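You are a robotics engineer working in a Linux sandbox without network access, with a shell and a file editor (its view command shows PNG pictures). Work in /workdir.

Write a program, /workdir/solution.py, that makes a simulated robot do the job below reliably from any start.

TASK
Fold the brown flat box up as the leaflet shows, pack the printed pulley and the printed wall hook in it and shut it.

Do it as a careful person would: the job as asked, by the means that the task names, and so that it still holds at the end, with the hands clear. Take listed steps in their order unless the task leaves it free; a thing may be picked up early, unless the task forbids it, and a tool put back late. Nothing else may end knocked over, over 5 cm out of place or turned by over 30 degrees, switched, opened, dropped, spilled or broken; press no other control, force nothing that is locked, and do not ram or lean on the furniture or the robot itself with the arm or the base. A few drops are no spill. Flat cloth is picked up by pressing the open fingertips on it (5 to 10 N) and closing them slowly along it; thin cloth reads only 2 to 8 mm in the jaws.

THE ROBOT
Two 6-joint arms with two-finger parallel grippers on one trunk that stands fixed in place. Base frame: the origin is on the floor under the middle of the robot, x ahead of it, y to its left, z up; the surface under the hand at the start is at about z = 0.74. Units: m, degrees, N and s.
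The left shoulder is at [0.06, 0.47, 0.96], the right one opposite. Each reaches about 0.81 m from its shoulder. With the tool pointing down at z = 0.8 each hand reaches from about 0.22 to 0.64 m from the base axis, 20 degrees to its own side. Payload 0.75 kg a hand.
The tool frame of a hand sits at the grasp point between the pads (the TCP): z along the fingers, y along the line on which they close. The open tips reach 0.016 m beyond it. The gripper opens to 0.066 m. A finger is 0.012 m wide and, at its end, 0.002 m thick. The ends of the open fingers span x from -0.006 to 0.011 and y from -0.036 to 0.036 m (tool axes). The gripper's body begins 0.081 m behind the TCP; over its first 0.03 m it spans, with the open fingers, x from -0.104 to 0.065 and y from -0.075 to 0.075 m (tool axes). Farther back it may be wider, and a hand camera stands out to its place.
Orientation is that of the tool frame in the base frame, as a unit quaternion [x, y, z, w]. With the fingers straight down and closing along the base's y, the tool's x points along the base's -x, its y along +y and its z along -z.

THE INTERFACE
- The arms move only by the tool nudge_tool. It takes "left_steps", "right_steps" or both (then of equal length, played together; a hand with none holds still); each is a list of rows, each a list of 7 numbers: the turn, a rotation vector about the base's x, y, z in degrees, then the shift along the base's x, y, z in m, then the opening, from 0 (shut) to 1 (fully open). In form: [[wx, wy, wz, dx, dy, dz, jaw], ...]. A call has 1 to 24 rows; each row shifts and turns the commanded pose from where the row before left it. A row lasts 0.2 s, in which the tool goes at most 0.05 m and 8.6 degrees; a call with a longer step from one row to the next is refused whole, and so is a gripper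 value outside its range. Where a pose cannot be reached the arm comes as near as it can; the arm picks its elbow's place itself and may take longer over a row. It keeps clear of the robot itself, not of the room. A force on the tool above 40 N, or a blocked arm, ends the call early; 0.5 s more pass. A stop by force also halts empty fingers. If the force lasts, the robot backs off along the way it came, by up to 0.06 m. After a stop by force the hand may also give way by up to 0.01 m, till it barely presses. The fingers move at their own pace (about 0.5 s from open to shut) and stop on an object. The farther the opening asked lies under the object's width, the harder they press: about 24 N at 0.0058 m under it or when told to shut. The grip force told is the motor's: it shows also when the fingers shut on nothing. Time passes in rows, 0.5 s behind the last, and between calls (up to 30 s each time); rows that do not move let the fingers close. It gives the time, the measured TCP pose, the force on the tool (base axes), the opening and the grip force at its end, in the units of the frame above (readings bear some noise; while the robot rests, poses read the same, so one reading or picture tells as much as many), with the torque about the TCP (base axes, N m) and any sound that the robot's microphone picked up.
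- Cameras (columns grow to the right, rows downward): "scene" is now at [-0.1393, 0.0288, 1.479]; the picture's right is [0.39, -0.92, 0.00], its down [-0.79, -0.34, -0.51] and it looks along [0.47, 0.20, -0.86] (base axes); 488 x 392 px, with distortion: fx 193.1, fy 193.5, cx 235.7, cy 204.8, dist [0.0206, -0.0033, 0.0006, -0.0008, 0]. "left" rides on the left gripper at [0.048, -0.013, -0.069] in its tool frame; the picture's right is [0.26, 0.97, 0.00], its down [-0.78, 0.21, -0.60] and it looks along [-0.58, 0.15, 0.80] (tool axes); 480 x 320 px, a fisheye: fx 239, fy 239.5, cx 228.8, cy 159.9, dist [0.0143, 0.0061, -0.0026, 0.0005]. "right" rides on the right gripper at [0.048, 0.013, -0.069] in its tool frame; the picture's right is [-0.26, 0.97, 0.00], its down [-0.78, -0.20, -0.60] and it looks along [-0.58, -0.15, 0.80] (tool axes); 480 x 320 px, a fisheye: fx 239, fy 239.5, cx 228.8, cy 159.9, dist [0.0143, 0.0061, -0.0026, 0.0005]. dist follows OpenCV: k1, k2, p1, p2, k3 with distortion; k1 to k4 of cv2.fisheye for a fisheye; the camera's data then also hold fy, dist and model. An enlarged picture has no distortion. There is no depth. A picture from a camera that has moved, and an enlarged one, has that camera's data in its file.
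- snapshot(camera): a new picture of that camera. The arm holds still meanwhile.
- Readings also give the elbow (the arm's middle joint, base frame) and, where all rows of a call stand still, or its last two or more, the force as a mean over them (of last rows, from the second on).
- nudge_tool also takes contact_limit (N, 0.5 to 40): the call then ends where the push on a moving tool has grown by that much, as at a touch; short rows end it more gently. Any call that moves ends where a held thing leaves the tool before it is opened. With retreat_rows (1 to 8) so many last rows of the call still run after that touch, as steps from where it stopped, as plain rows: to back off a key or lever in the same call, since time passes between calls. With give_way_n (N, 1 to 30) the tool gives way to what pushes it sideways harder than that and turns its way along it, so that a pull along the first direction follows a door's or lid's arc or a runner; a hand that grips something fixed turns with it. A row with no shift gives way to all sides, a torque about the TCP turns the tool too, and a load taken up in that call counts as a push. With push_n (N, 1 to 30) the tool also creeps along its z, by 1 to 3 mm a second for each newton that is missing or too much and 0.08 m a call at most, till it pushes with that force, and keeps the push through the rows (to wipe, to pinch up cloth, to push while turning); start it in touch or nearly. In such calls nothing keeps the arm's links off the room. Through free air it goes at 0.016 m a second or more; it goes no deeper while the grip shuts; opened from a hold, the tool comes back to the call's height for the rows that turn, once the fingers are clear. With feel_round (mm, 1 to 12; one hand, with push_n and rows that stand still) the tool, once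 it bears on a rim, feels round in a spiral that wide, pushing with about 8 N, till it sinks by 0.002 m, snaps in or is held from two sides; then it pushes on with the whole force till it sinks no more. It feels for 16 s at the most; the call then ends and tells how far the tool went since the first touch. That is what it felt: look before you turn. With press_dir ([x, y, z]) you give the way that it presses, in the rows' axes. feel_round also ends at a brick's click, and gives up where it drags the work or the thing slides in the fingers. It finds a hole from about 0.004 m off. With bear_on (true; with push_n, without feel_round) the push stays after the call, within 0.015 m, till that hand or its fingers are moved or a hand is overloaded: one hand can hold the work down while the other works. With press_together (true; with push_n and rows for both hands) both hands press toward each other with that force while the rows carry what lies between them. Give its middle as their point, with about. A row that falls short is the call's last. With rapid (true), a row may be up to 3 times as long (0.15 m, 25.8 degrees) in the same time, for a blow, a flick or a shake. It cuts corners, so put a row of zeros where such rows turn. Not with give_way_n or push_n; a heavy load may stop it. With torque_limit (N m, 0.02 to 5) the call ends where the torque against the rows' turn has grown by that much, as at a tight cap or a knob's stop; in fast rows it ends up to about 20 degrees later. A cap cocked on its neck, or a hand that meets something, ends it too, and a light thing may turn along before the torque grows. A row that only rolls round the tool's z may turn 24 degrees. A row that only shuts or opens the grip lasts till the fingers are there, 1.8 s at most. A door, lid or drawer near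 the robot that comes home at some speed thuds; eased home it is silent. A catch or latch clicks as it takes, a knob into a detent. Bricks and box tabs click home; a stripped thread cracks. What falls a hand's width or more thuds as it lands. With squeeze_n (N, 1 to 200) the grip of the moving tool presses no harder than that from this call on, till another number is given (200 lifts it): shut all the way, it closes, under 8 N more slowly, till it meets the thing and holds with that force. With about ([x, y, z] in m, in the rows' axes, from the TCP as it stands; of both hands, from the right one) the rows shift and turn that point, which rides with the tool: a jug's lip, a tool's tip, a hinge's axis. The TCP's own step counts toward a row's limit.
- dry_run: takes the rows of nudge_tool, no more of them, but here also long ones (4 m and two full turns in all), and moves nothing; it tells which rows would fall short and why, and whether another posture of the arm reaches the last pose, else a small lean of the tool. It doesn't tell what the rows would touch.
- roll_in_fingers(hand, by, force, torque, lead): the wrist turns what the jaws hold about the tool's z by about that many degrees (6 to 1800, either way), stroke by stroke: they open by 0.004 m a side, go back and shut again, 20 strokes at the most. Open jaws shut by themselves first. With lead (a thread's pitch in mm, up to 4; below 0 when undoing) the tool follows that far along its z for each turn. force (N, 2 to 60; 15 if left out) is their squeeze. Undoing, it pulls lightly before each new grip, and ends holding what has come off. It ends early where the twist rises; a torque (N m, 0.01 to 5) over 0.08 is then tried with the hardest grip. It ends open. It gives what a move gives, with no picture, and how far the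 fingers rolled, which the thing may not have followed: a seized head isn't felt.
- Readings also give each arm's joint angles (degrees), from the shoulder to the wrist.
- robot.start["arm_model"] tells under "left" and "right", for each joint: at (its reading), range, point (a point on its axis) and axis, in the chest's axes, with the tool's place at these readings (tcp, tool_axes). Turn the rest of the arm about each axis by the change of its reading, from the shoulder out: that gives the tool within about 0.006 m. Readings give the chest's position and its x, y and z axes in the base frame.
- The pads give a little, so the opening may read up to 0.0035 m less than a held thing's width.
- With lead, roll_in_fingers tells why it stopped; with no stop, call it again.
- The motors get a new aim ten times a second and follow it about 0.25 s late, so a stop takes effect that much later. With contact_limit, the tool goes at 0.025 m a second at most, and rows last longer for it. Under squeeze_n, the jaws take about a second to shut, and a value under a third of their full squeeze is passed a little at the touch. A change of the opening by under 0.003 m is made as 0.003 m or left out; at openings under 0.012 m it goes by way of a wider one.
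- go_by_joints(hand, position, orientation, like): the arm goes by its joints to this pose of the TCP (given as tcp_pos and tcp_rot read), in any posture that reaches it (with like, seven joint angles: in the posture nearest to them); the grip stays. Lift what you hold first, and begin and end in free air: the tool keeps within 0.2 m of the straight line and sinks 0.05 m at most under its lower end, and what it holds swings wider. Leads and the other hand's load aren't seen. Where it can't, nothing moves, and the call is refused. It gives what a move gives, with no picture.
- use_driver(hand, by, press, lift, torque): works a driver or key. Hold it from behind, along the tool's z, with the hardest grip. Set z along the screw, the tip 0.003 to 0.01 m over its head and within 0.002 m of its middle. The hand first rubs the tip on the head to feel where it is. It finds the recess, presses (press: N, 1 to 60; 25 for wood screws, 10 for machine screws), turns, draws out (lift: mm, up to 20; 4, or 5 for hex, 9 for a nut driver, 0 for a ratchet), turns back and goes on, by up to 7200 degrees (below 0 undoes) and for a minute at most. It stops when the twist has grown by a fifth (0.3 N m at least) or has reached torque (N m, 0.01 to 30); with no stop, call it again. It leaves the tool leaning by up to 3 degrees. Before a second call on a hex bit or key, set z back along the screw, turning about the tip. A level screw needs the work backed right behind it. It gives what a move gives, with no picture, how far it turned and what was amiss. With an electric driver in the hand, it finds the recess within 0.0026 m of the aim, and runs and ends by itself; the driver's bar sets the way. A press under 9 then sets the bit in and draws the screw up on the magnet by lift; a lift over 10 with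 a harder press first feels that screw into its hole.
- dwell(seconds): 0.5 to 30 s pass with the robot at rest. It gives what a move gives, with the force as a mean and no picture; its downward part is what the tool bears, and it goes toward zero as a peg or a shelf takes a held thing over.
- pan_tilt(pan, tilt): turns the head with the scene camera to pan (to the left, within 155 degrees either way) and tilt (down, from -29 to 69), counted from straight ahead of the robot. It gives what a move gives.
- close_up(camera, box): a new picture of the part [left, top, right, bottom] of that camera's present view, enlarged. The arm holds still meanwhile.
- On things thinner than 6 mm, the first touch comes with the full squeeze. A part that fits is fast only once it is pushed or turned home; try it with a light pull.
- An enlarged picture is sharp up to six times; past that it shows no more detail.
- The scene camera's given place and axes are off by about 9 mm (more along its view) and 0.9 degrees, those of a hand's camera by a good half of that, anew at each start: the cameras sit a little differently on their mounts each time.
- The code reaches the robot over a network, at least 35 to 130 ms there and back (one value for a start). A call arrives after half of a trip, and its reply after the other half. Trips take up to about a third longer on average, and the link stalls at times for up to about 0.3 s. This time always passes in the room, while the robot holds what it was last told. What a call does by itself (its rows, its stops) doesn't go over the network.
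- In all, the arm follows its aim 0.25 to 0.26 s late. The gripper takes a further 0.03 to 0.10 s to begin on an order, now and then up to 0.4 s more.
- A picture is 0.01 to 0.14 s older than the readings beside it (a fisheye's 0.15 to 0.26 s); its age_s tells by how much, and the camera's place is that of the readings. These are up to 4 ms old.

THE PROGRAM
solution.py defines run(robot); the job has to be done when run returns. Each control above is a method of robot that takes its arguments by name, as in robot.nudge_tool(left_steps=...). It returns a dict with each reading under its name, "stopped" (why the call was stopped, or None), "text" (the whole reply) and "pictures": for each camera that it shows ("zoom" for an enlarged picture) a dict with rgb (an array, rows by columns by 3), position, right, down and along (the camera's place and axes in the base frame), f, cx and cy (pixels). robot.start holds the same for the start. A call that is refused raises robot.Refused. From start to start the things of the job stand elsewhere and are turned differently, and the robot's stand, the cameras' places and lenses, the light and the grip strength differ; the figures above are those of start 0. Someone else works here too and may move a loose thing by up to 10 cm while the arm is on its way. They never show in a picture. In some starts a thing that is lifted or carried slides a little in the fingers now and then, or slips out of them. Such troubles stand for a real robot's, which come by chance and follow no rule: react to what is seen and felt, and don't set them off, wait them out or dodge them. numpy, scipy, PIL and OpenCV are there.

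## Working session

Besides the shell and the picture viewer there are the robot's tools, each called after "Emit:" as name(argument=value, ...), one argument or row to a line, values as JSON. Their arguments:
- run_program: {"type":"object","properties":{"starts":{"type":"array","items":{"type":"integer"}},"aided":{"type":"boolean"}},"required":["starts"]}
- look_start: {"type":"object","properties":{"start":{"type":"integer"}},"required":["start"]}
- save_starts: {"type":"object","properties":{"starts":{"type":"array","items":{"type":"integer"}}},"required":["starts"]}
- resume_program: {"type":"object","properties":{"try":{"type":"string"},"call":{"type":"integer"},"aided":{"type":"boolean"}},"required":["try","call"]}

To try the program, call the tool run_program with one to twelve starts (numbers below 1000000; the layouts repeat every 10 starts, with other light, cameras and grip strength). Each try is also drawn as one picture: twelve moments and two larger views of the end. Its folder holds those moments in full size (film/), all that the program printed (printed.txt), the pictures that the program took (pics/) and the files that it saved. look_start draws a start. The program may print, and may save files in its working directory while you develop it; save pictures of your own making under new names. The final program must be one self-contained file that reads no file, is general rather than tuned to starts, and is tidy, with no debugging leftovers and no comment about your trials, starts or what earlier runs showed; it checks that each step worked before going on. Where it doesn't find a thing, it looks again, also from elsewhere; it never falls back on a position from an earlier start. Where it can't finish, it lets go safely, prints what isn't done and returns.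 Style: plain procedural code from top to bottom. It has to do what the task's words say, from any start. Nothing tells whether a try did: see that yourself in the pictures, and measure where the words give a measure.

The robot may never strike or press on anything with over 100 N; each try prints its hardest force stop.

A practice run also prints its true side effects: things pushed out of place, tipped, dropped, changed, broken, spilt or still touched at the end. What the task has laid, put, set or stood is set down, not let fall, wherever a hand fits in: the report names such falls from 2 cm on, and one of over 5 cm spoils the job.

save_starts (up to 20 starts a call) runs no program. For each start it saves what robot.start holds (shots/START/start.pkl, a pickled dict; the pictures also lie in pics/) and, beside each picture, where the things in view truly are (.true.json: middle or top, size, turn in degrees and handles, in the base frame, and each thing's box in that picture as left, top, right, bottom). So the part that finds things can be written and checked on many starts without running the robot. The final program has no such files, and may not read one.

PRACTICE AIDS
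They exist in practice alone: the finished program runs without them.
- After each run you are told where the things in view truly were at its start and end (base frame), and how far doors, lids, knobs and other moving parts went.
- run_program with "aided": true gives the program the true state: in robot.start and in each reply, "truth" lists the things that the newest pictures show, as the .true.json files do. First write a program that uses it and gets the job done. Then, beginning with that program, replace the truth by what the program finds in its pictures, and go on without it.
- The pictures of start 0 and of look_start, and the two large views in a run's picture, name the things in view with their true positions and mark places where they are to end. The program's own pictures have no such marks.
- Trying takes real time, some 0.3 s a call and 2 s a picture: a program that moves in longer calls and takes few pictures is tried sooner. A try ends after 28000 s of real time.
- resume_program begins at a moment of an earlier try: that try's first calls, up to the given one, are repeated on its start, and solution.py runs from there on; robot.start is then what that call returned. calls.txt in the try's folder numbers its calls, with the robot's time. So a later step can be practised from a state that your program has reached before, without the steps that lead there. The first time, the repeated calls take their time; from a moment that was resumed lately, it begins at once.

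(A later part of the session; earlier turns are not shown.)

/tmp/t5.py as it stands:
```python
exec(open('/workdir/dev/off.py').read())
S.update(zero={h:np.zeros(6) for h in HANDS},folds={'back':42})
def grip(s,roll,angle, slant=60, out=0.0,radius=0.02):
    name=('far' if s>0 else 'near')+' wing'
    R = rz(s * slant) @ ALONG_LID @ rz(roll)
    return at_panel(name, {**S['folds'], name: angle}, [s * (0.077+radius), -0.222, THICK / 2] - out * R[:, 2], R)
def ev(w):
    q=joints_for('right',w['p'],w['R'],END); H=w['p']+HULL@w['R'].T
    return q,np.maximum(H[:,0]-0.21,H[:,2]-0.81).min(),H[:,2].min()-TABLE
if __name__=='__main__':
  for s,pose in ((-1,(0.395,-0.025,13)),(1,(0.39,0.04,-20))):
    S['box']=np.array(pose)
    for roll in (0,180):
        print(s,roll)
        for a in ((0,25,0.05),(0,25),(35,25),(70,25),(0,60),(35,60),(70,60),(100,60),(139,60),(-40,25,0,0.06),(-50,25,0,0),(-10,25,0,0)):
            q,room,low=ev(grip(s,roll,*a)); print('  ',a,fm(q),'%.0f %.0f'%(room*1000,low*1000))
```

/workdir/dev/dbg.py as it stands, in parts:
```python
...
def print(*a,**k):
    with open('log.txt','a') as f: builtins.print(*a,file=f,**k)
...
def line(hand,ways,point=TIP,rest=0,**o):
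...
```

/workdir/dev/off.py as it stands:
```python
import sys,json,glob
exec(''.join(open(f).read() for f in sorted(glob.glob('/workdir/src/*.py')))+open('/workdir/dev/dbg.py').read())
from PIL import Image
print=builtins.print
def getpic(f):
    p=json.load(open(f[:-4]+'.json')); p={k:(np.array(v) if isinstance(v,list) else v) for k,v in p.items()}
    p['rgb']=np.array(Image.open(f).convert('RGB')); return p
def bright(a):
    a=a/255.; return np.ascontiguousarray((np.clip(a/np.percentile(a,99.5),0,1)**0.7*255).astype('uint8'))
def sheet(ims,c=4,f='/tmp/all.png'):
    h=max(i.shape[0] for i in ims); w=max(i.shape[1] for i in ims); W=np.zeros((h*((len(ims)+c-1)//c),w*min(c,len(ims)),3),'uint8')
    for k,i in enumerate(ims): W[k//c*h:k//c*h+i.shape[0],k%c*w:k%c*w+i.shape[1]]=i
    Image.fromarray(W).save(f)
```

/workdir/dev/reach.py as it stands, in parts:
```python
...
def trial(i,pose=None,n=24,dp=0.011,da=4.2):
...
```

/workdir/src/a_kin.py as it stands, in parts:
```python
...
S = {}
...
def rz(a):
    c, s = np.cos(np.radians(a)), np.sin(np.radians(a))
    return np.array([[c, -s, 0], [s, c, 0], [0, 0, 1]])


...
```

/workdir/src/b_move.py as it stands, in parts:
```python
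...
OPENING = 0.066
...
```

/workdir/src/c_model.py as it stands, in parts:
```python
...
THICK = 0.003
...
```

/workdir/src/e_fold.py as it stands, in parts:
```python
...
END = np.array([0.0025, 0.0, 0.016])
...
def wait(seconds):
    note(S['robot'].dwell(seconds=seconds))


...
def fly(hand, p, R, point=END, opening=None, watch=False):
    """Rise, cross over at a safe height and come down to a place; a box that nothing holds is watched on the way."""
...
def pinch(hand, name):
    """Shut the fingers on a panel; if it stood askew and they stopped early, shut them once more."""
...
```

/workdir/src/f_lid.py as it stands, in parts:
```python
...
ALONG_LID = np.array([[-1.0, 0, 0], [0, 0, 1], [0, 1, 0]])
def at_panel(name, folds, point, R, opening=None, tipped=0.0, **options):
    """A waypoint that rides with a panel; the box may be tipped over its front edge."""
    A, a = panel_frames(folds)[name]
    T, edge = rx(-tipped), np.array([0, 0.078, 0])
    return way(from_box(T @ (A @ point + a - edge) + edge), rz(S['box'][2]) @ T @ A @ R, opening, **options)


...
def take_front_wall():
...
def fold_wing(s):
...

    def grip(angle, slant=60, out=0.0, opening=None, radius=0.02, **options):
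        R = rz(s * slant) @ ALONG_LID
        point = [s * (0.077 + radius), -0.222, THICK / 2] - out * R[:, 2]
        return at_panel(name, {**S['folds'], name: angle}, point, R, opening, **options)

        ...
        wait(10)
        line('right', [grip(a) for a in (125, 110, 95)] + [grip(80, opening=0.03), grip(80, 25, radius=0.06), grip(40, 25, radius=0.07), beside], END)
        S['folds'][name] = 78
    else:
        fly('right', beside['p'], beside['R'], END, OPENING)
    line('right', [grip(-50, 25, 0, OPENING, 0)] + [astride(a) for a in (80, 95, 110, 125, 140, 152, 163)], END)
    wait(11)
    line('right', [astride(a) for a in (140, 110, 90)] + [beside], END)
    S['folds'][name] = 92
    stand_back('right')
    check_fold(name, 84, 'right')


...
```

```bash
cd /workdir; cat > /tmp/t7.py <<'E'
exec(open('/tmp/t5.py').read().split("if __name__")[0])
for pose in ((0.395,-0.025,13),(0.41,-0.03,10),(0.40,-0.03,17)):
  S['box']=np.array(pose); print(pose)
  for B in (35,47):
    S['folds']['back']=B
    for sl in (10,25):
        print(B,sl,' '.join('%.0f'%ev(grip(-1,0,*a))[0][4] for a in ((0,sl,0.05),(0,sl),(20,sl),(35,sl),(50,sl),(70,sl),(70,60),(100,60),(139,60),(80,sl,0,0.06),(40,sl,0,0.07),(20,sl,0,0.07),(0,sl,0,0.06),(-50,25,0,0),(-10,25,0,0))), 'room %.0f'%(1000*ev(grip(-1,0,0,sl,0,0.06))[1]))
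E
python3 /tmp/t7.py
```

```text
(0.395, -0.025, 13)
35 10 60 55 52 51 51 52 37 68 103 54 49 51 55 73 56 room 38
35 25 54 52 40 33 32 38 37 68 103 46 29 38 54 73 56 room 20
47 10 50 43 41 41 42 46 54 81 111 49 39 38 42 59 39 room 67
47 25 36 33 22 21 27 39 54 81 111 48 22 18 32 59 39 room 51
(0.41, -0.03, 10)
35 10 59 54 51 49 49 51 38 68 102 52 47 49 54 73 56 room 37
35 25 53 51 38 32 30 37 38 68 102 44 27 37 53 73 56 room 20
47 10 48 41 39 39 41 44 56 81 110 48 37 36 40 58 37 room 67
47 25 33 31 20 19 26 38 56 81 110 48 20 16 31 58 37 room 49
(0.4, -0.03, 17)
35 10 64 59 56 55 55 57 36 69 107 59 54 55 58 75 58 room 60
35 25 56 53 43 38 37 43 36 69 107 50 35 42 54 75 58 room 40
47 10 55 48 46 46 47 51 51 80 114 54 45 44 47 62 42 room 67
47 25 41 37 28 26 31 42 51 80 114 51 26 25 37 62 42 room 51
```

```bash
cd /workdir; python3 - <<'E'
p='src/f_lid.py'; s=open(p).read()
a=s.index("    def grip(angle, slant=60"); b=s.index("    S['folds'][name] = 92")
s=s[:a]+'''    def grip(angle, radius=0.02, opening=None, slant=19 + 6 * s, out=0.0, **options):
        R = rz(s * slant) @ ALONG_LID
        point = [s * (0.077 + radius), -0.222, THICK / 2] - out * R[:, 2]
        return at_panel(name, {**S['folds'], name: angle}, point, R, opening, **options)

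    def astride(angle):
        half = np.radians(90 - angle / 2)
        return grip(angle / 2 - 90, 0.006 - 0.039 * np.cos(half), 0.078 * np.sin(half) + THICK / np.cos(half), 25, speed=0.005)

    take_front_wall()
    start, beside = S['folds'].get(name, 0), grip(0, 0.06, OPENING)
    if start < 75:
        first = grip(start, out=0.05)
        fly('right', first['p'], first['R'], END, 0.036)
        line('right', [grip(start)], END)
        pinch('right', name)
        line('right', [grip(a) for a in np.linspace(start, 70, 7)] + [grip(70, opening=0.016), grip(70, slant=60)], END)
        pinch('right', name)
        line('right', [grip(a, slant=60) for a in (80, 90, 100, 110, 120, 128, 134, 139)], END, rest=1)
        wait(10)
        line('right', [grip(a, slant=60) for a in (125, 110, 95)] + [grip(80, 0.02, 0.03, 60), grip(80, 0.06), grip(40, 0.07), beside], END)
        S['folds'][name] = 78
    else:
        fly('right', beside['p'], beside['R'], END, OPENING)
    line('right', [grip(-50, 0, OPENING, 25)] + [astride(a) for a in (80, 95, 110, 125, 140, 152, 163)], END)
    wait(11)
    line('right', [astride(a) for a in (140, 110, 90)] + [beside], END)
'''+s[b:]
open(p,'w').write(s)
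p='src/h_run.py'; s=open(p).read()
s=s.replace("(0.395, -0.025, 13)","(0.40, -0.025, 13)")
open(p,'w').write(s)
E
python3 dev/reach.py 0 1 7 8 9
```

```text
0 near side up bad 3/24 body -0 ('fold_side', 13) low 22 | r j5 fold_side:13 -3; r j5 fold_side:14 -2; r j5 fold_side:12 -1; l j2 hold:4 2
1 far side up bad 0/24 body 112 ('let_go', 3) low 24 | r j2 pry:12 1; r j2 pry:13 3; r j2 pry:11 6; r j2 fold_side:13 10
7 far wing in bad 0/24 body 43 ('fold_wing', 22) low 11 | r j2 pinch:2 13; r j2 fold_wing:20 13; r j2 fold_wing:22 16; r j5 pinch:2 18
8 near wing in bad 0/24 body 28 ('fold_wing', 28) low 39 | r j5 fold_wing:22 1; r j5 fold_wing:24 5; l j2 take_front_wall:6 15; l j2 take_front_wall:4 16
9 flap in bad 0/24 body 88 ('take_front_wall', 6) low 85 | l j2 take_front_wall:6 16; l j2 take_front_wall:4 17; l j2 pinch:2 17; r j5 fold_flap:12 18
```

```bash
cd /workdir; cat > /tmp/t8.py <<'E'
__name__='x'
exec(open('/workdir/dev/reach.py').read())
for pose in ((0.44,-0.055,-12),(0.445,-0.045,-12),(0.445,-0.045,-8),(0.445,-0.045,-16),(0.45,-0.035,-8),(0.44,-0.045,-4)):
    rng=np.random.default_rng(0); print(pose,trial(0,pose,16))
for pose in ((0.418,-0.055,-12),(0.41,-0.055,-12),(0.41,-0.06,-16)):
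    rng=np.random.default_rng(0); print(pose,trial(1,pose,16)); print(pose,trial(2,pose,16))
E
python3 /tmp/t8.py
```

```text
(0.44, -0.055, -12) 0 near side up bad 3/16 body -0 ('fold_side', 13) low 22 | r j5 fold_side:13 -3; r j5 fold_side:14 -2; r j5 fold_side:12 -1; l j2 hold:4 2
(0.445, -0.045, -12) 0 near side up bad 2/16 body 5 ('fold_side', 13) low 22 | r j5 fold_side:13 -1; r j5 fold_side:14 -0; r j5 fold_side:12 0; l j2 hold:4 3
(0.445, -0.045, -8) 0 near side up bad 5/16 body 8 ('fold_side', 12) low 22 | r j5 fold_side:13 -4; r j5 fold_side:14 -2; r j5 fold_side:12 -2; r j5 fold_side:16 3
(0.445, -0.045, -16) 0 near side up bad 3/16 body 2 ('fold_side', 13) low 22 | l j2 hold:4 -1; l j2 let_go:3 -0; r j5 fold_side:13 1; r j5 fold_side:14 2
(0.45, -0.035, -8) 0 near side up bad 4/16 body 13 ('fold_side', 13) low 23 | r j5 fold_side:13 -3; r j5 fold_side:14 -1; r j5 fold_side:12 -1; r j5 fold_side:16 4
(0.44, -0.045, -4) 0 near side up bad 8/16 body 7 ('fold_side', 13) low 23 | r j5 fold_side:13 -6; r j5 fold_side:12 -4; r j5 fold_side:14 -3; r j5 fold_side:16 2
(0.418, -0.055, -12) 1 far side up bad 0/16 body 112 ('let_go', 3) low 24 | r j2 pry:12 1; r j2 pry:13 3; r j2 pry:11 6; r j2 fold_side:13 10
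(0.418, -0.055, -12) 2 back ears in bad 0/16 body 42 ('fold_ear', 16) low 13 | r j6 fold_ear:18 3; r j6 fold_ear:22 4; l j2 hold:4 6; l j2 let_go:3 7
(0.41, -0.055, -12) 1 far side up bad 0/16 body 105 ('let_go', 3) low 24 | r j2 pry:12 4; r j2 pry:13 5; r j2 pry:11 8; r j2 fold_side:13 11
(0.41, -0.055, -12) 2 back ears in bad 0/16 body 39 ('fold_ear', 16) low 13 | r j6 fold_ear:18 3; r j6 fold_ear:22 4; l j2 hold:4 8; l j2 let_go:3 8
(0.41, -0.06, -16) 1 far side up bad 0/16 body 111 ('stand_back', 2) low 24 | r j2 pry:12 7; r j2 pry:13 8; l j2 hold:4 9; l j2 let_go:3 9
(0.41, -0.06, -16) 2 back ears in bad 0/16 body 39 ('fold_ear', 16) low 13 | r j6 fold_ear:18 3; r j6 fold_ear:22 4; l j2 hold:4 4; l j2 let_go:3 5
```

```bash
cd /workdir; tail -22 runs/074_start0/log.txt | cut -c1-260; echo; grep -n "lock" runs/074_start7/log.txt | head; sed -n '/== 290/,$p' runs/074_start7/log.txt | grep -v match | cut -c1-200 | head -80
```

```text
429   match 1 [0.0 -4.5 -0.8] {'back': 40, 'lid': 3} 0.76
429 located [0.400 -0.019 13.200] None box [1 4 2] 1/1 sN=91 sF=89 fN=90 fF=90 bN=87 bF=88 F=90 T=89 I=92 B=40 L=-4 wN=35 wF=92 t=810
Trying to fold the near wing in: a place is out of the right arm's reach.
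While backing off, a place is out of the right arm's reach.
430 back_off:6 l [-0 71 68] e [-0 0 -3] F [-2 2 -9] g28/0 box [8 5 5] -3/3 L=0 wN=31
431 rise:2 l [1 70 208] e [1 -1 -2] F [-0 1 -7] g28/0 box [8 5 5] -3/3
433   match 1 [-0.5 -7.5 -0.4] {'back': 40, 'lid': 3} 0.75
433 located [0.408 -0.020 9.600] None box [2 7 6] 0/3 sN=91 sF=89 fN=90 fF=90 bN=87 bF=88 F=89 T=88 I=91 B=41 wN=30 wF=92 t=818
435   match 1 [1.5 -7.5 -0.8] {} 0.74
437   match 1 [3.5 -6.5 -1.6] {} 0.74
438 take_front_wall:4 l [-2 75 19] e [-2 2 -1] F [2 -3 4] g40/0 box [2 7 6] 0/3
439 pinch:2 l [-4 75 17] e [-4 2 -3] F [-6 10 3] g8/24 box [1 8 6] 0/3
440 take_front_wall:6 l [-4 75 15] e [-4 2 -5] F [-4 4 10] g8/24 box [2 8 6] 0/2
441 carry_box:7 l [3 77 13] e [3 3 -7] F [1 4 10] g8/24 box [8 9 3] 0/1 L=-4 wN=34
442   match 1 [0.0 -5.0 0.0] {'back': 40, 'lid': 3} 0.78
442 located [0.401 -0.019 13.000] None box [1 5 3] 0/1 sN=90 sF=89 fN=90 fF=90 bN=87 bF=88 F=90 T=89 I=92 B=41 L=-4 wN=34 wF=92 t=829
Trying to fold the near wing in: a place is out of the right arm's reach.
While backing off, a place is out of the right arm's reach.
443 back_off:6 l [-3 72 65] e [-1 0 -4] F [-2 3 -8] g28/0 box [8 5 6] -3/3 T=88 L=0 wN=30
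444 rise:2 l [-1 73 207] e [1 1 -3] F [-2 1 -8] g28/0 box [8 5 6] -3/3
Not done: fold the near wing in, fold the flap in, pack the pulley, pack the wall hook, shut the lid.
== end 445 t=836 box [8 5 6] -3/3 sN=90 sF=89 fN=90 fF=90 bN=87 bF=88 F=89 T=88 I=91 B=41 wN=30 wF=92

156:== 290 lock the front wall t=506 box [-3 1 1] 1/0 sN=75 sF=74 fN=77 fF=77 bN=86 bF=88 F=54 T=18 I=16
161:296 lock_front:4 r [-1 -77 49] e [-1 0 -0] F [-4 -3 13] g64/0 box [-1 1 1] 0/0 sN=76 sF=75 F=52
183:324 lock_front:11 r [2 -76 70] e [2 -2 -0] F [12 10 -9] g50/0 box [-7 17 1] 3/0 sN=81 sF=81 fN=81 fF=81 bN=70 bF=72 I=59
186:Trying to lock the front wall: the tabs did not click.
191:335 lock_front:4 r [-0 -77 44] e [-0 -0 -5] F [6 5 9] g65/0 box [-1 1 2] 0/0 F=52
209:   ! 356 ['stopped in row 9 (left hand): the arm was blocked; the commanded pose is now the measured one']
210:Trying to lock the front wall: a move ended early: stopped in row 9 (left hand): the arm was blocked; the commanded pose is now the measured one.
235:400 lock_front:4 r [-0 -79 42] e [-0 -2 -7] F [-5 -7 12] g65/0 box [-3 2 3] 1/1 sN=83 fN=82
253:Trying to lock the front wall: the inner wall jammed.
269:447 lock_front:4 r [1 -79 43] e [1 -2 -6] F [3 2 10] g65/0 box [-3 2 3] 1/1 sN=83 bN=75
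== 290 lock the front wall t=506 box [-3 1 1] 1/0 sN=75 sF=74 fN=77 fF=77 bN=86 bF=88 F=54 T=18 I=16
291 located [0.427 0.079 -2.313] None box [-1 1 1] 0/0 sN=75 sF=74 fN=77 fF=77 bN=86 bF=88 F=54 T=18 I=16 t=506
296 lock_front:4 r [-1 -77 49] e [-1 0 -0] F [-4 -3 13] g64/0 box [-1 1 1] 0/0 sN=76 sF=75 F=52
297 bear_on_back_ears:2 r [-0 -74 44] e [-0 1 1] F [-9 -8 20] g53/0 box [-1 1 1] 0/0 sN=83 sF=81 fN=81 fF=80 bN=90 bF=91 F=50
300 roll_inner_wall:21 l [0 99 69] e [0 -0 -1] F [-12 8 5] g52/0 box [-0 2 1] 0/0 fN=87 fF=87 F=76
301 bear_on_back_ears:2 r [-0 -74 42] e [-0 1 2] F [-8 -8 18] g48/0 box [-0 2 1] 0/0 sN=86 sF=84
302 roll_inner_wall:24 l [0 63 37] e [0 3 -4] F [-13 11 8] g52/0 box [-0 2 1] 0/0 fN=93 fF=96 F=91 T=62 I=39
303 bear_on_back_ears:2 r [1 -72 46] e [1 3 2] F [11 11 -10] g50/0 box [-0 2 1] 0/0 bN=87 bF=89 T=64
304 roll_inner_wall:30 l [1 60 29] e [1 1 -4] F [-12 10 6] g48/0 box [-0 5 1] 0/0 sF=87 T=74 I=41
305 roll_inner_wall:30 l [-0 62 26] e [-0 2 -4] F [-10 9 6] g43/1 box [-1 6 1] 0/0 sN=88 fF=92 F=89 T=82
306 roll_inner_wall:30 l [-0 62 23] e [-0 1 -4] F [-13 12 4] g41/1 box [-1 6 1] 0/0 fN=91 T=88
307 roll_inner_wall:31 l [-0 64 20] e [-0 0 -2] F [-13 13 7] g36/2 box [-1 5 1] 0/0 sF=89 fF=89 I=51
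308 roll_inner_wall:32 l [2 61 8] e [2 -1 1] F [-1 2 8] g34/2 box [0 2 1] 0/0 sN=90 T=96
309 roll_inner_wall:34 l [2 72 8] e [2 -2 0] F [10 -9 -6] g8/28 box [0 1 2] 0/0 T=71 I=109
310 roll_inner_wall:42 l [2 73 8] e [2 -1 0] F [5 -4 22] g8/28 box [0 1 2] 0/1
311 roll_inner_wall:43 l [2 73 8] e [2 -1 -0] F [2 -1 20] g8/33 box [0 2 2] 0/1 T=73
312 bear_on_back_ears:2 r [0 -74 40] e [0 1 -1] F [8 9 8] g50/0 box [0 2 1] 0/0 bN=81 bF=86 I=108
314 roll_inner_wall:45 l [0 76 72] e [0 2 -3] F [-1 2 -8] g45/0 box [-5 15 12] 2/8 fN=88 bN=66 bF=70 F=70 T=52 I=62 B=8
316 press_ridge:4 l [-1 70 50] e [-1 -0 -2] F [-5 5 31] g50/0 box [-4 15 1] 1/0 sN=92 sF=92 bN=56 bF=62 F=59 T=44 I=78 B=0
317 press_ridge:5 l [-1 70 69] e [-1 -1 -1] F [-3 2 -8] g50/0 box [-5 16 2] 2/0 F=55 T=49 I=62
319 press_ridge:4 l [-0 67 51] e [-0 -0 -1] F [10 -6 32] g50/0 box [-5 16 1] 2/0 F=57 T=38 I=84
320 press_ridge:5 l [-3 68 71] e [-3 0 1] F [-3 2 -8] g50/0 box [-7 17 2] 3/1 bF=59 F=55 T=48 I=62
322 press_ridge:4 l [2 75 51] e [2 1 -1] F [5 -2 33] g50/0 box [-7 17 1] 3/0 bN=54 T=38 I=85
323 press_ridge:5 l [0 75 69] e [0 1 -1] F [-0 1 -8] g50/0 box [-7 17 2] 3/0 T=49 I=62
324 lock_front:11 r [2 -76 70] e [2 -2 -0] F [12 10 -9] g50/0 box [-7 17 1] 3/0 sN=81 sF=81 fN=81 fF=81 bN=70 bF=72 I=59
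325 rise:2 l [-2 75 109] e [-2 2 -1] F [-2 3 -9] g50/0 box [-7 17 1] 3/0
326 rise:2 r [0 -44 108] e [0 -2 -2] F [12 10 -8] g50/0 box [-7 17 1] 3/0
Trying to lock the front wall: the tabs did not click.
330 located [0.422 0.087 0.900] None box [-1 1 1] 0/0 sN=81 sF=81 fN=81 fF=81 bN=70 bF=72 F=54 T=48 I=59 t=584
335 lock_front:4 r [-0 -77 44] e [-0 -0 -5] F [6 5 9] g65/0 box [-1 1 2] 0/0 F=52
336 bear_on_back_ears:2 r [1 -74 41] e [1 1 -2] F [-7 -9 18] g56/0 box [-1 2 1] 0/0 sN=86 sF=83 fN=84 bN=73 bF=74
339 roll_inner_wall:21 l [-1 81 50] e [-1 2 -1] F [-4 4 -8] g51/0 box [-0 2 1] 0/0 fF=83 F=57
340 bear_on_back_ears:2 r [1 -75 37] e [1 0 -3] F [-10 -10 17] g46/0 box [-0 2 2] 0/1 sN=91 sF=89 fN=88 fF=87
341 roll_inner_wall:24 l [-1 59 37] e [-1 -1 -2] F [-13 11 5] g40/1 box [-0 2 1] 0/0 fF=90 F=90 T=51
342 bear_on_back_ears:2 r [1 -73 43] e [1 2 -1] F [2 4 -8] g49/0 box [-0 -2 1] 0/0 sN=85 sF=85 bF=76 F=83 T=53 I=62
343 roll_inner_wall:30 l [-2 60 28] e [-2 1 -5] F [-11 8 5] g48/0 box [-0 0 1] 0/0 I=72
344 roll_inner_wall:30 l [-3 60 24] e [-3 0 -6] F [-13 12 3] g45/1 box [-1 5 1] 0/0 I=74
   ! 345 ['stopped in row 2 (left hand): the held thing left the tool; the commanded pose is now the measured one']
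346 roll_inner_wall:30 l [-3 63 21] e [-3 1 -7] F [-4 3 3] g40/1 box [-0 6 1] 0/0 sN=87 sF=87 F=86 T=50 I=85
   ! 347 ['stopped in row 2 (left hand): the held thing left the tool; the commanded pose is now the measured one']
348 roll_inner_wall:31 l [-1 65 19] e [-1 1 -3] F [-9 8 4] g36/0 box [1 4 2] 0/0 F=88 T=60
349 roll_inner_wall:32 l [0 61 9] e [0 -1 2] F [2 -3 6] g34/1 box [3 2 1] 0/0 T=62
350 roll_inner_wall:34 l [0 74 6] e [0 1 -2] F [14 -13 -8] g8/13 box [2 3 6] 0/1 bN=76 F=90 T=67 I=113 B=-2
351 roll_inner_wall:42 l [-0 77 4] e [-0 3 -4] F [1 0 13] g8/14 box [1 5 2] 0/1
352 roll_inner_wall:43 l [-0 77 4] e [-0 3 -4] F [-4 4 14] g8/24 box [1 5 2] 0/1
353 bear_on_back_ears:2 r [0 -76 39] e [0 -1 -2] F [3 6 6] g48/0 box [1 5 1] 0/0 sN=89 sF=88 bN=70 bF=74 B=0
355 roll_inner_wall:45 l [-0 75 71] e [-0 2 -4] F [-2 0 -11] g46/4 box [-0 19 26] 0/16 sN=85 sF=86 fN=86 fF=86 bN=60 bF=63 F=63 T=41 I=72 B=13 L=3
   ! 356 ['stopped in row 9 (left hand): the arm was blocked; the commanded pose is now the measured one']
Trying to lock the front wall: a move ended early: stopped in row 9 (left hand): the arm was blocked; the commanded pose is now the measured one.
357 back_off:6 r [-8 -88 65] e [2 -2 1] F [11 10 -10] g66/0 box [4 27 30] -19/13 sN=80 sF=76 fF=89 bN=70 bF=46 F=71 T=10 I=88 B=7
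358 rise:2 r [-7 -88 107] e [4 -3 -3] F [1 3 -8] g66/0 box [4 27 30] -19/13 bF=58
360 back_off:6 l [13 80 134] e [-2 -1 -0] F [-2 3 -9] g66/0 box [1 21 1] -19/0 fN=80 fF=78 F=54 T=17 I=66 B=1
363 located [0.425 0.097 -17.827] None box [-2 1 1] -0/0 sN=80 sF=76 fN=80 fF=78 bN=70 bF=59 F=54 T=17 I=66 L=4 t=639
376 rise:2 l [6 17 109] e [0 1 -1] F [-3 2 -8] g8/0 box [2 2 1] -7/0 L=-0
377 rise:2 r [3 -183 109] e [-1 1 -1] F [-2 -1 -8] g9/0 box [2 2 1] -7/0
379 located [0.423 0.086 -6.554] None box [-1 1 1] -0/0 sN=79 sF=75 fN=80 fF=77 bN=70 bF=59 F=53 T=17 I=66 t=657
392 rise:2 l [1 13 109] e [-1 -1 -1] F [-2 1 -7] g8/0 box [6 4 1] -3/0 F=53
393 rise:2 r [5 -183 110] e [2 0 0] F [-1 -1 -7] g7/0 box [6 4 1] -3/0
395 located [0.427 0.087 -2.558] None box [-1 1 1] -0/0 sN=79 sF=75 fN=79 fF=76 bN=70 bF=59 F=53 T=17 I=66 t=675
400 lock_front:4 r [-0 -79 42] e [-0 -2 -7] F [-5 -7 12] g65/0 box [-3 2 3] 1/1 sN=83 fN=82
401 bear_on_back_ears:2 r [2 -77 39] e [2 -2 -4] F [-3 -6 16] g56/0 box [-4 3 1] 1/0 sN=88 sF=78 fN=86 bF=56
404 roll_inner_wall:21 l [1 80 50] e [1 0 -1] F [-4 4 -7] g50/0 box [-4 4 3] 1/1 fN=87 fF=82 bN=68 bF=54 F=61 T=28
405 bear_on_back_ears:2 r [2 -79 34] e [2 -4 -6] F [-8 -14 15] g46/0 box [-4 4 3] 1/1 sN=92 sF=85 fF=85
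406 roll_inner_wall:24 l [1 61 36] e [1 1 -3] F [-14 11 4] g38/1 box [-4 4 3] 1/1 fN=90 fF=92 bF=52 F=90 T=40 I=77
407 bear_on_back_ears:2 r [1 -73 43] e [1 2 -1] F [2 1 -8] g49/0 box [-5 -2 1] 2/0 sN=84 fF=89 bN=72 bF=59 F=86
408 roll_inner_wall:30 l [-2 59 28] e [-2 0 -6] F [-14 9 6] g48/0 box [-5 1 1] 2/0 I=85
409 roll_inner_wall:30 l [-2 61 25] e [-2 1 -6] F [-14 10 4] g44/1 box [-5 5 1] 2/0 I=88
   ! 410 ['stopped in row 2 (left hand): the held thing left the tool; the commanded pose is now the measured one']
411 roll_inner_wall:30 l [-2 63 21] e [-2 1 -7] F [2 -1 1] g39/2 box [-5 6 1] 2/0 F=88 T=37 I=99
   ! 412 ['stopped in row 2 (left hand): the held thing left the tool; the commanded pose is now the measured one']
413 roll_inner_wall:31 l [-2 65 20] e [-2 1 -3] F [-14 13 4] g36/2 box [-5 6 1] 2/0 T=39 I=101
414 roll_inner_wall:32 l [1 62 8] e [1 0 1] F [-5 4 4] g33/3 box [-4 2 3] 1/1 sN=86 T=41 I=103
415 roll_inner_wall:34 l [0 75 6] e [0 1 -2] F [16 -13 -8] g25/31 box [-4 11 9] 1/4 T=38 I=116 L=-2
416 roll_inner_wall:38 l [1 75 7] e [1 2 -1] F [1 -2 -11] g24/28 box [-4 11 10] 1/4 sF=86 F=90 T=32 I=123
417 roll_inner_wall:38 l [3 75 9] e [3 2 1] F [-4 3 -11] g24/27 box [-2 11 11] 1/4
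418 roll_inner_wall:38 l [5 74 13] e [5 0 5] F [-0 1 -12] g22/30 box [-0 10 14] 1/3 bF=63 I=125
420 roll_inner_wall:40 l [0 63 74] e [0 -1 -1] F [-3 3 -8] g66/0 box [-3 -8 1] 1/0 sN=80 sF=76 fN=80 fF=77 bN=77 F=54 T=28 I=73 L=-0
Trying to lock the front wall: the inner wall jammed.
421 back_off:6 r [4 -74 85] e [1 1 -0] F [10 11 -9] g66/0 box [-3 -8 1] 1/0
422 rise:2 r [5 -75 111] e [3 -0 1] F [9 10 -7] g66/0 box [-3 -8 1] 1/0
```

```bash
cd /workdir; for d in runs/074_*; do echo $d; grep -E "roll_inner_wall:(31|32|34|38|42|43|45)|press_ridge:4|heard|stopped" $d/log.txt | sed -n '1,/press_ridge:4/p' | grep -v "left the tool" | cut -c1-150 | sed 's/roll_inner_wall//' | tail -9; done
```

```text
runs/074_start0
318 :31 l [-0 64 20] e [-0 0 -2] F [4 -4 6] g36/2 box [3 11 1] 1/0 I=40
319 :32 l [2 61 11] e [2 -1 4] F [-3 4 9] g35/2 box [5 7 1] 1/0 I=49
320 :34 l [1 72 11] e [1 -1 3] F [5 -6 -5] g8/22 box [4 6 2] 1/0 T=74 I=107
321 :42 l [1 73 10] e [1 -1 2] F [6 -5 21] g8/22 box [4 7 2] 1/0
322 :43 l [1 73 10] e [1 -0 2] F [5 -5 20] g8/22 box [4 7 2] 1/0 T=78 I=103
   ! 323 ['heard: click, click']
325 :45 l [1 75 76] e [1 2 1] F [-1 -1 -8] g45/0 box [4 7 2] 1/0 bN=76 bF=86 I=98
327 press_ridge:4 l [-2 71 51] e [-2 1 -1] F [3 -3 33] g50/1 box [3 7 1] 1/0 bN=74 T=90 I=90
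runs/074_start1
Trying to fold the front wall up: a move ended early: stopped in row 8 (left hand): the force on the tool passed its limit at 40 N (the readings are f
357 :31 l [0 64 22] e [0 0 0] F [-11 12 7] g36/2 box [-7 10 1] 1/0 T=98 I=36
358 :32 l [3 61 12] e [3 -1 5] F [2 -0 7] g34/2 box [-5 5 1] 1/0 I=48
359 :34 l [1 71 13] e [1 -3 5] F [11 -12 -4] g8/30 box [-7 3 2] 1/0 T=74 I=106
360 :42 l [2 71 13] e [2 -2 5] F [0 -1 23] g8/30 box [-7 3 2] 1/1
361 :43 l [2 71 13] e [2 -2 5] F [1 -2 23] g8/33 box [-7 3 2] 1/1 T=76 I=104
364 :45 l [1 74 75] e [1 0 0] F [-1 0 -8] g44/0 box [-7 5 2] 1/0 bN=79 bF=82 T=79 I=100
   ! 366 ['heard: click, click']
366 press_ridge:4 l [-0 71 51] e [-0 1 -1] F [-5 4 31] g50/0 box [-7 5 1] 1/0 bN=77 bF=80 T=89 I=90
runs/074_start3
283 :32 l [3 61 14] e [3 -1 7] F [1 -1 10] g34/2 box [-2 -3 1] -0/0 I=46
284 :34 l [2 70 13] e [2 -4 5] F [12 -12 -3] g22/20 box [-3 -0 1] -0/0 F=89 T=95 I=64
285 :38 l [2 70 14] e [2 -3 6] F [-3 1 -5] g21/18 box [-2 -0 2] -0/0 T=91 I=71
286 :38 l [5 70 17] e [5 -4 9] F [-2 1 -6] g17/14 box [-0 -3 4] -0/1 T=79 I=88
287 :38 l [8 67 22] e [8 -6 14] F [-3 1 -7] g12/17 box [3 -8 6] -0/3 T=70 I=105 B=2
288 :42 l [5 71 14] e [5 -2 6] F [1 -1 20] g10/15 box [-0 -5 1] -0/0 I=107 B=0
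289 :43 l [2 73 6] e [2 -0 -2] F [9 -8 14] g10/10 box [-1 -3 1] -0/0
292 :45 l [2 73 75] e [2 -0 0] F [-1 1 -8] g45/0 box [-1 -3 2] -0/0 sN=92
294 press_ridge:4 l [-1 71 52] e [-1 1 0] F [6 -3 36] g50/0 box [-1 -3 1] -0/0 bN=72 bF=82 I=106
runs/074_start4
Trying to fold the front wall up: a move ended early: stopped in row 2 (left hand): the force on the tool passed its limit at 40 N (the readings are f
388 :31 l [1 63 23] e [1 -0 1] F [-11 11 9] g36/1 box [5 1 1] 1/0 I=36
389 :32 l [3 60 11] e [3 -1 4] F [-1 3 9] g33/1 box [6 -3 1] 1/0 I=49
390 :34 l [2 71 12] e [2 -3 4] F [14 -13 0] g8/27 box [4 -5 2] -0/0 T=72 I=108
391 :42 l [2 71 11] e [2 -2 3] F [5 -6 24] g8/27 box [4 -5 2] -0/1
   ! 392 ['heard: click, click']
392 :43 l [-0 74 4] e [-0 1 -4] F [-7 5 14] g8/17 box [3 -2 2] -0/0 T=81 I=100
395 :45 l [0 74 73] e [0 1 -2] F [-0 1 -9] g45/0 box [3 -2 2] -0/1
397 press_ridge:4 l [-1 71 49] e [-1 0 -3] F [4 -4 32] g50/0 box [3 -2 1] -0/0 bN=74 bF=80 T=92 I=88
runs/074_start5
477 :31 l [-0 64 22] e [-0 0 0] F [-9 9 6] g36/1 box [1 1 1] 0/0 I=35
478 :32 l [2 60 12] e [2 -1 5] F [3 -2 8] g33/2 box [3 -4 1] 0/0 I=50
479 :34 l [1 71 12] e [1 -3 4] F [14 -11 -3] g19/21 box [2 -1 2] 0/0 F=89 T=84 I=82
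480 :38 l [4 70 15] e [4 -3 7] F [9 -7 -5] g8/23 box [4 -6 4] 0/0 T=73 I=107
481 :42 l [3 72 12] e [3 -1 4] F [9 -6 23] g8/23 box [3 -4 2] 0/0 T=75 I=105
482 :43 l [3 72 12] e [3 -1 4] F [7 -6 20] g8/24 box [3 -4 2] 0/0 T=78 I=102
   ! 483 ['heard: click, click']
485 :45 l [0 74 75] e [0 1 0] F [-2 1 -8] g45/0 box [2 -3 2] 0/0 bN=79 bF=81 I=99
487 press_ridge:4 l [-2 70 49] e [-2 -0 -3] F [5 -6 33] g49/0 box [2 -3 1] 0/0 bN=77 bF=78 T=92 I=87
runs/074_start6
321 :34 l [1 70 13] e [1 -3 5] F [12 -13 -3] g21/21 box [3 4 1] 0/0 F=89 T=94 I=66
322 :38 l [3 70 15] e [3 -4 7] F [12 -11 -5] g20/18 box [5 2 2] -1/0 T=88 I=76
323 :38 l [4 69 16] e [4 -4 8] F [0 0 -8] g16/15 box [6 1 3] -1/1 T=78 I=90
324 :38 l [8 67 22] e [8 -6 14] F [-0 -1 -6] g10/18 box [9 -4 6] -1/2 sN=88 T=70 I=107 B=2
325 :42 l [3 72 13] e [3 -1 5] F [-7 6 19] g9/15 box [5 -0 1] 0/0 I=109 B=-0
326 :43 l [-1 76 2] e [-1 3 -6] F [3 -1 11] g9/4 box [3 4 2] 0/0 T=74 I=106
329 :45 l [1 75 74] e [1 1 -1] F [0 0 -7] g45/0 box [3 3 2] 0/0 sN=90 T=78 I=101
   ! 331 ['heard: click, click']
331 press_ridge:4 l [-2 70 49] e [-2 -0 -3] F [3 -3 33] g50/0 box [3 3 1] 0/0 bN=80 bF=83 T=93 I=86
runs/074_start7
   ! 255 ['stopped in row 6 (left hand): the force on the tool passed its limit at 40 N (the readings are from after the stop); the commanded pose is 
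Trying to fold the front wall up: a move ended early: stopped in row 6 (left hand): the force on the tool passed its limit at 40 N (the readings are f
307 :31 l [-0 64 20] e [-0 0 -2] F [-13 13 7] g36/2 box [-1 5 1] 0/0 sF=89 fF=89 I=51
308 :32 l [2 61 8] e [2 -1 1] F [-1 2 8] g34/2 box [0 2 1] 0/0 sN=90 T=96
309 :34 l [2 72 8] e [2 -2 0] F [10 -9 -6] g8/28 box [0 1 2] 0/0 T=71 I=109
310 :42 l [2 73 8] e [2 -1 0] F [5 -4 22] g8/28 box [0 1 2] 0/1
311 :43 l [2 73 8] e [2 -1 -0] F [2 -1 20] g8/33 box [0 2 2] 0/1 T=73
314 :45 l [0 76 72] e [0 2 -3] F [-1 2 -8] g45/0 box [-5 15 12] 2/8 fN=88 bN=66 bF=70 F=70 T=52 I=62 B=8
316 press_ridge:4 l [-1 70 50] e [-1 -0 -2] F [-5 5 31] g50/0 box [-4 15 1] 1/0 sN=92 sF=92 bN=56 bF=62 F=59 T=44 I=78 B=0
runs/074_start9
377 :31 l [-1 64 21] e [-1 0 -1] F [-13 12 6] g35/2 box [-5 3 1] 0/0 I=39
378 :32 l [2 62 13] e [2 0 6] F [-2 1 8] g34/2 box [-4 1 1] 0/0 I=47
379 :34 l [1 70 12] e [1 -4 4] F [12 -13 -4] g22/22 box [-5 3 2] 0/0 F=89 T=94 I=66
380 :38 l [3 72 14] e [3 -2 6] F [-2 2 -4] g19/18 box [-4 3 2] 0/1 T=83 I=82
381 :38 l [6 70 18] e [6 -3 10] F [1 -1 -6] g10/17 box [-2 -2 4] -1/2 bF=88 T=70 I=107 B=2
382 :42 l [4 72 13] e [4 -1 5] F [1 -1 21] g10/15 box [-3 -1 1] 0/0 B=-0
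383 :43 l [2 73 8] e [2 -0 -0] F [5 -4 16] g10/10 box [-4 -0 1] 0/0 I=109
386 :45 l [2 74 75] e [2 1 0] F [-1 1 -8] g45/0 box [-4 -0 2] 0/0 bF=86
388 press_ridge:4 l [-1 71 53] e [-1 0 1] F [-1 1 36] g50/0 box [-4 -0 1] 0/0 bN=75 I=107
```

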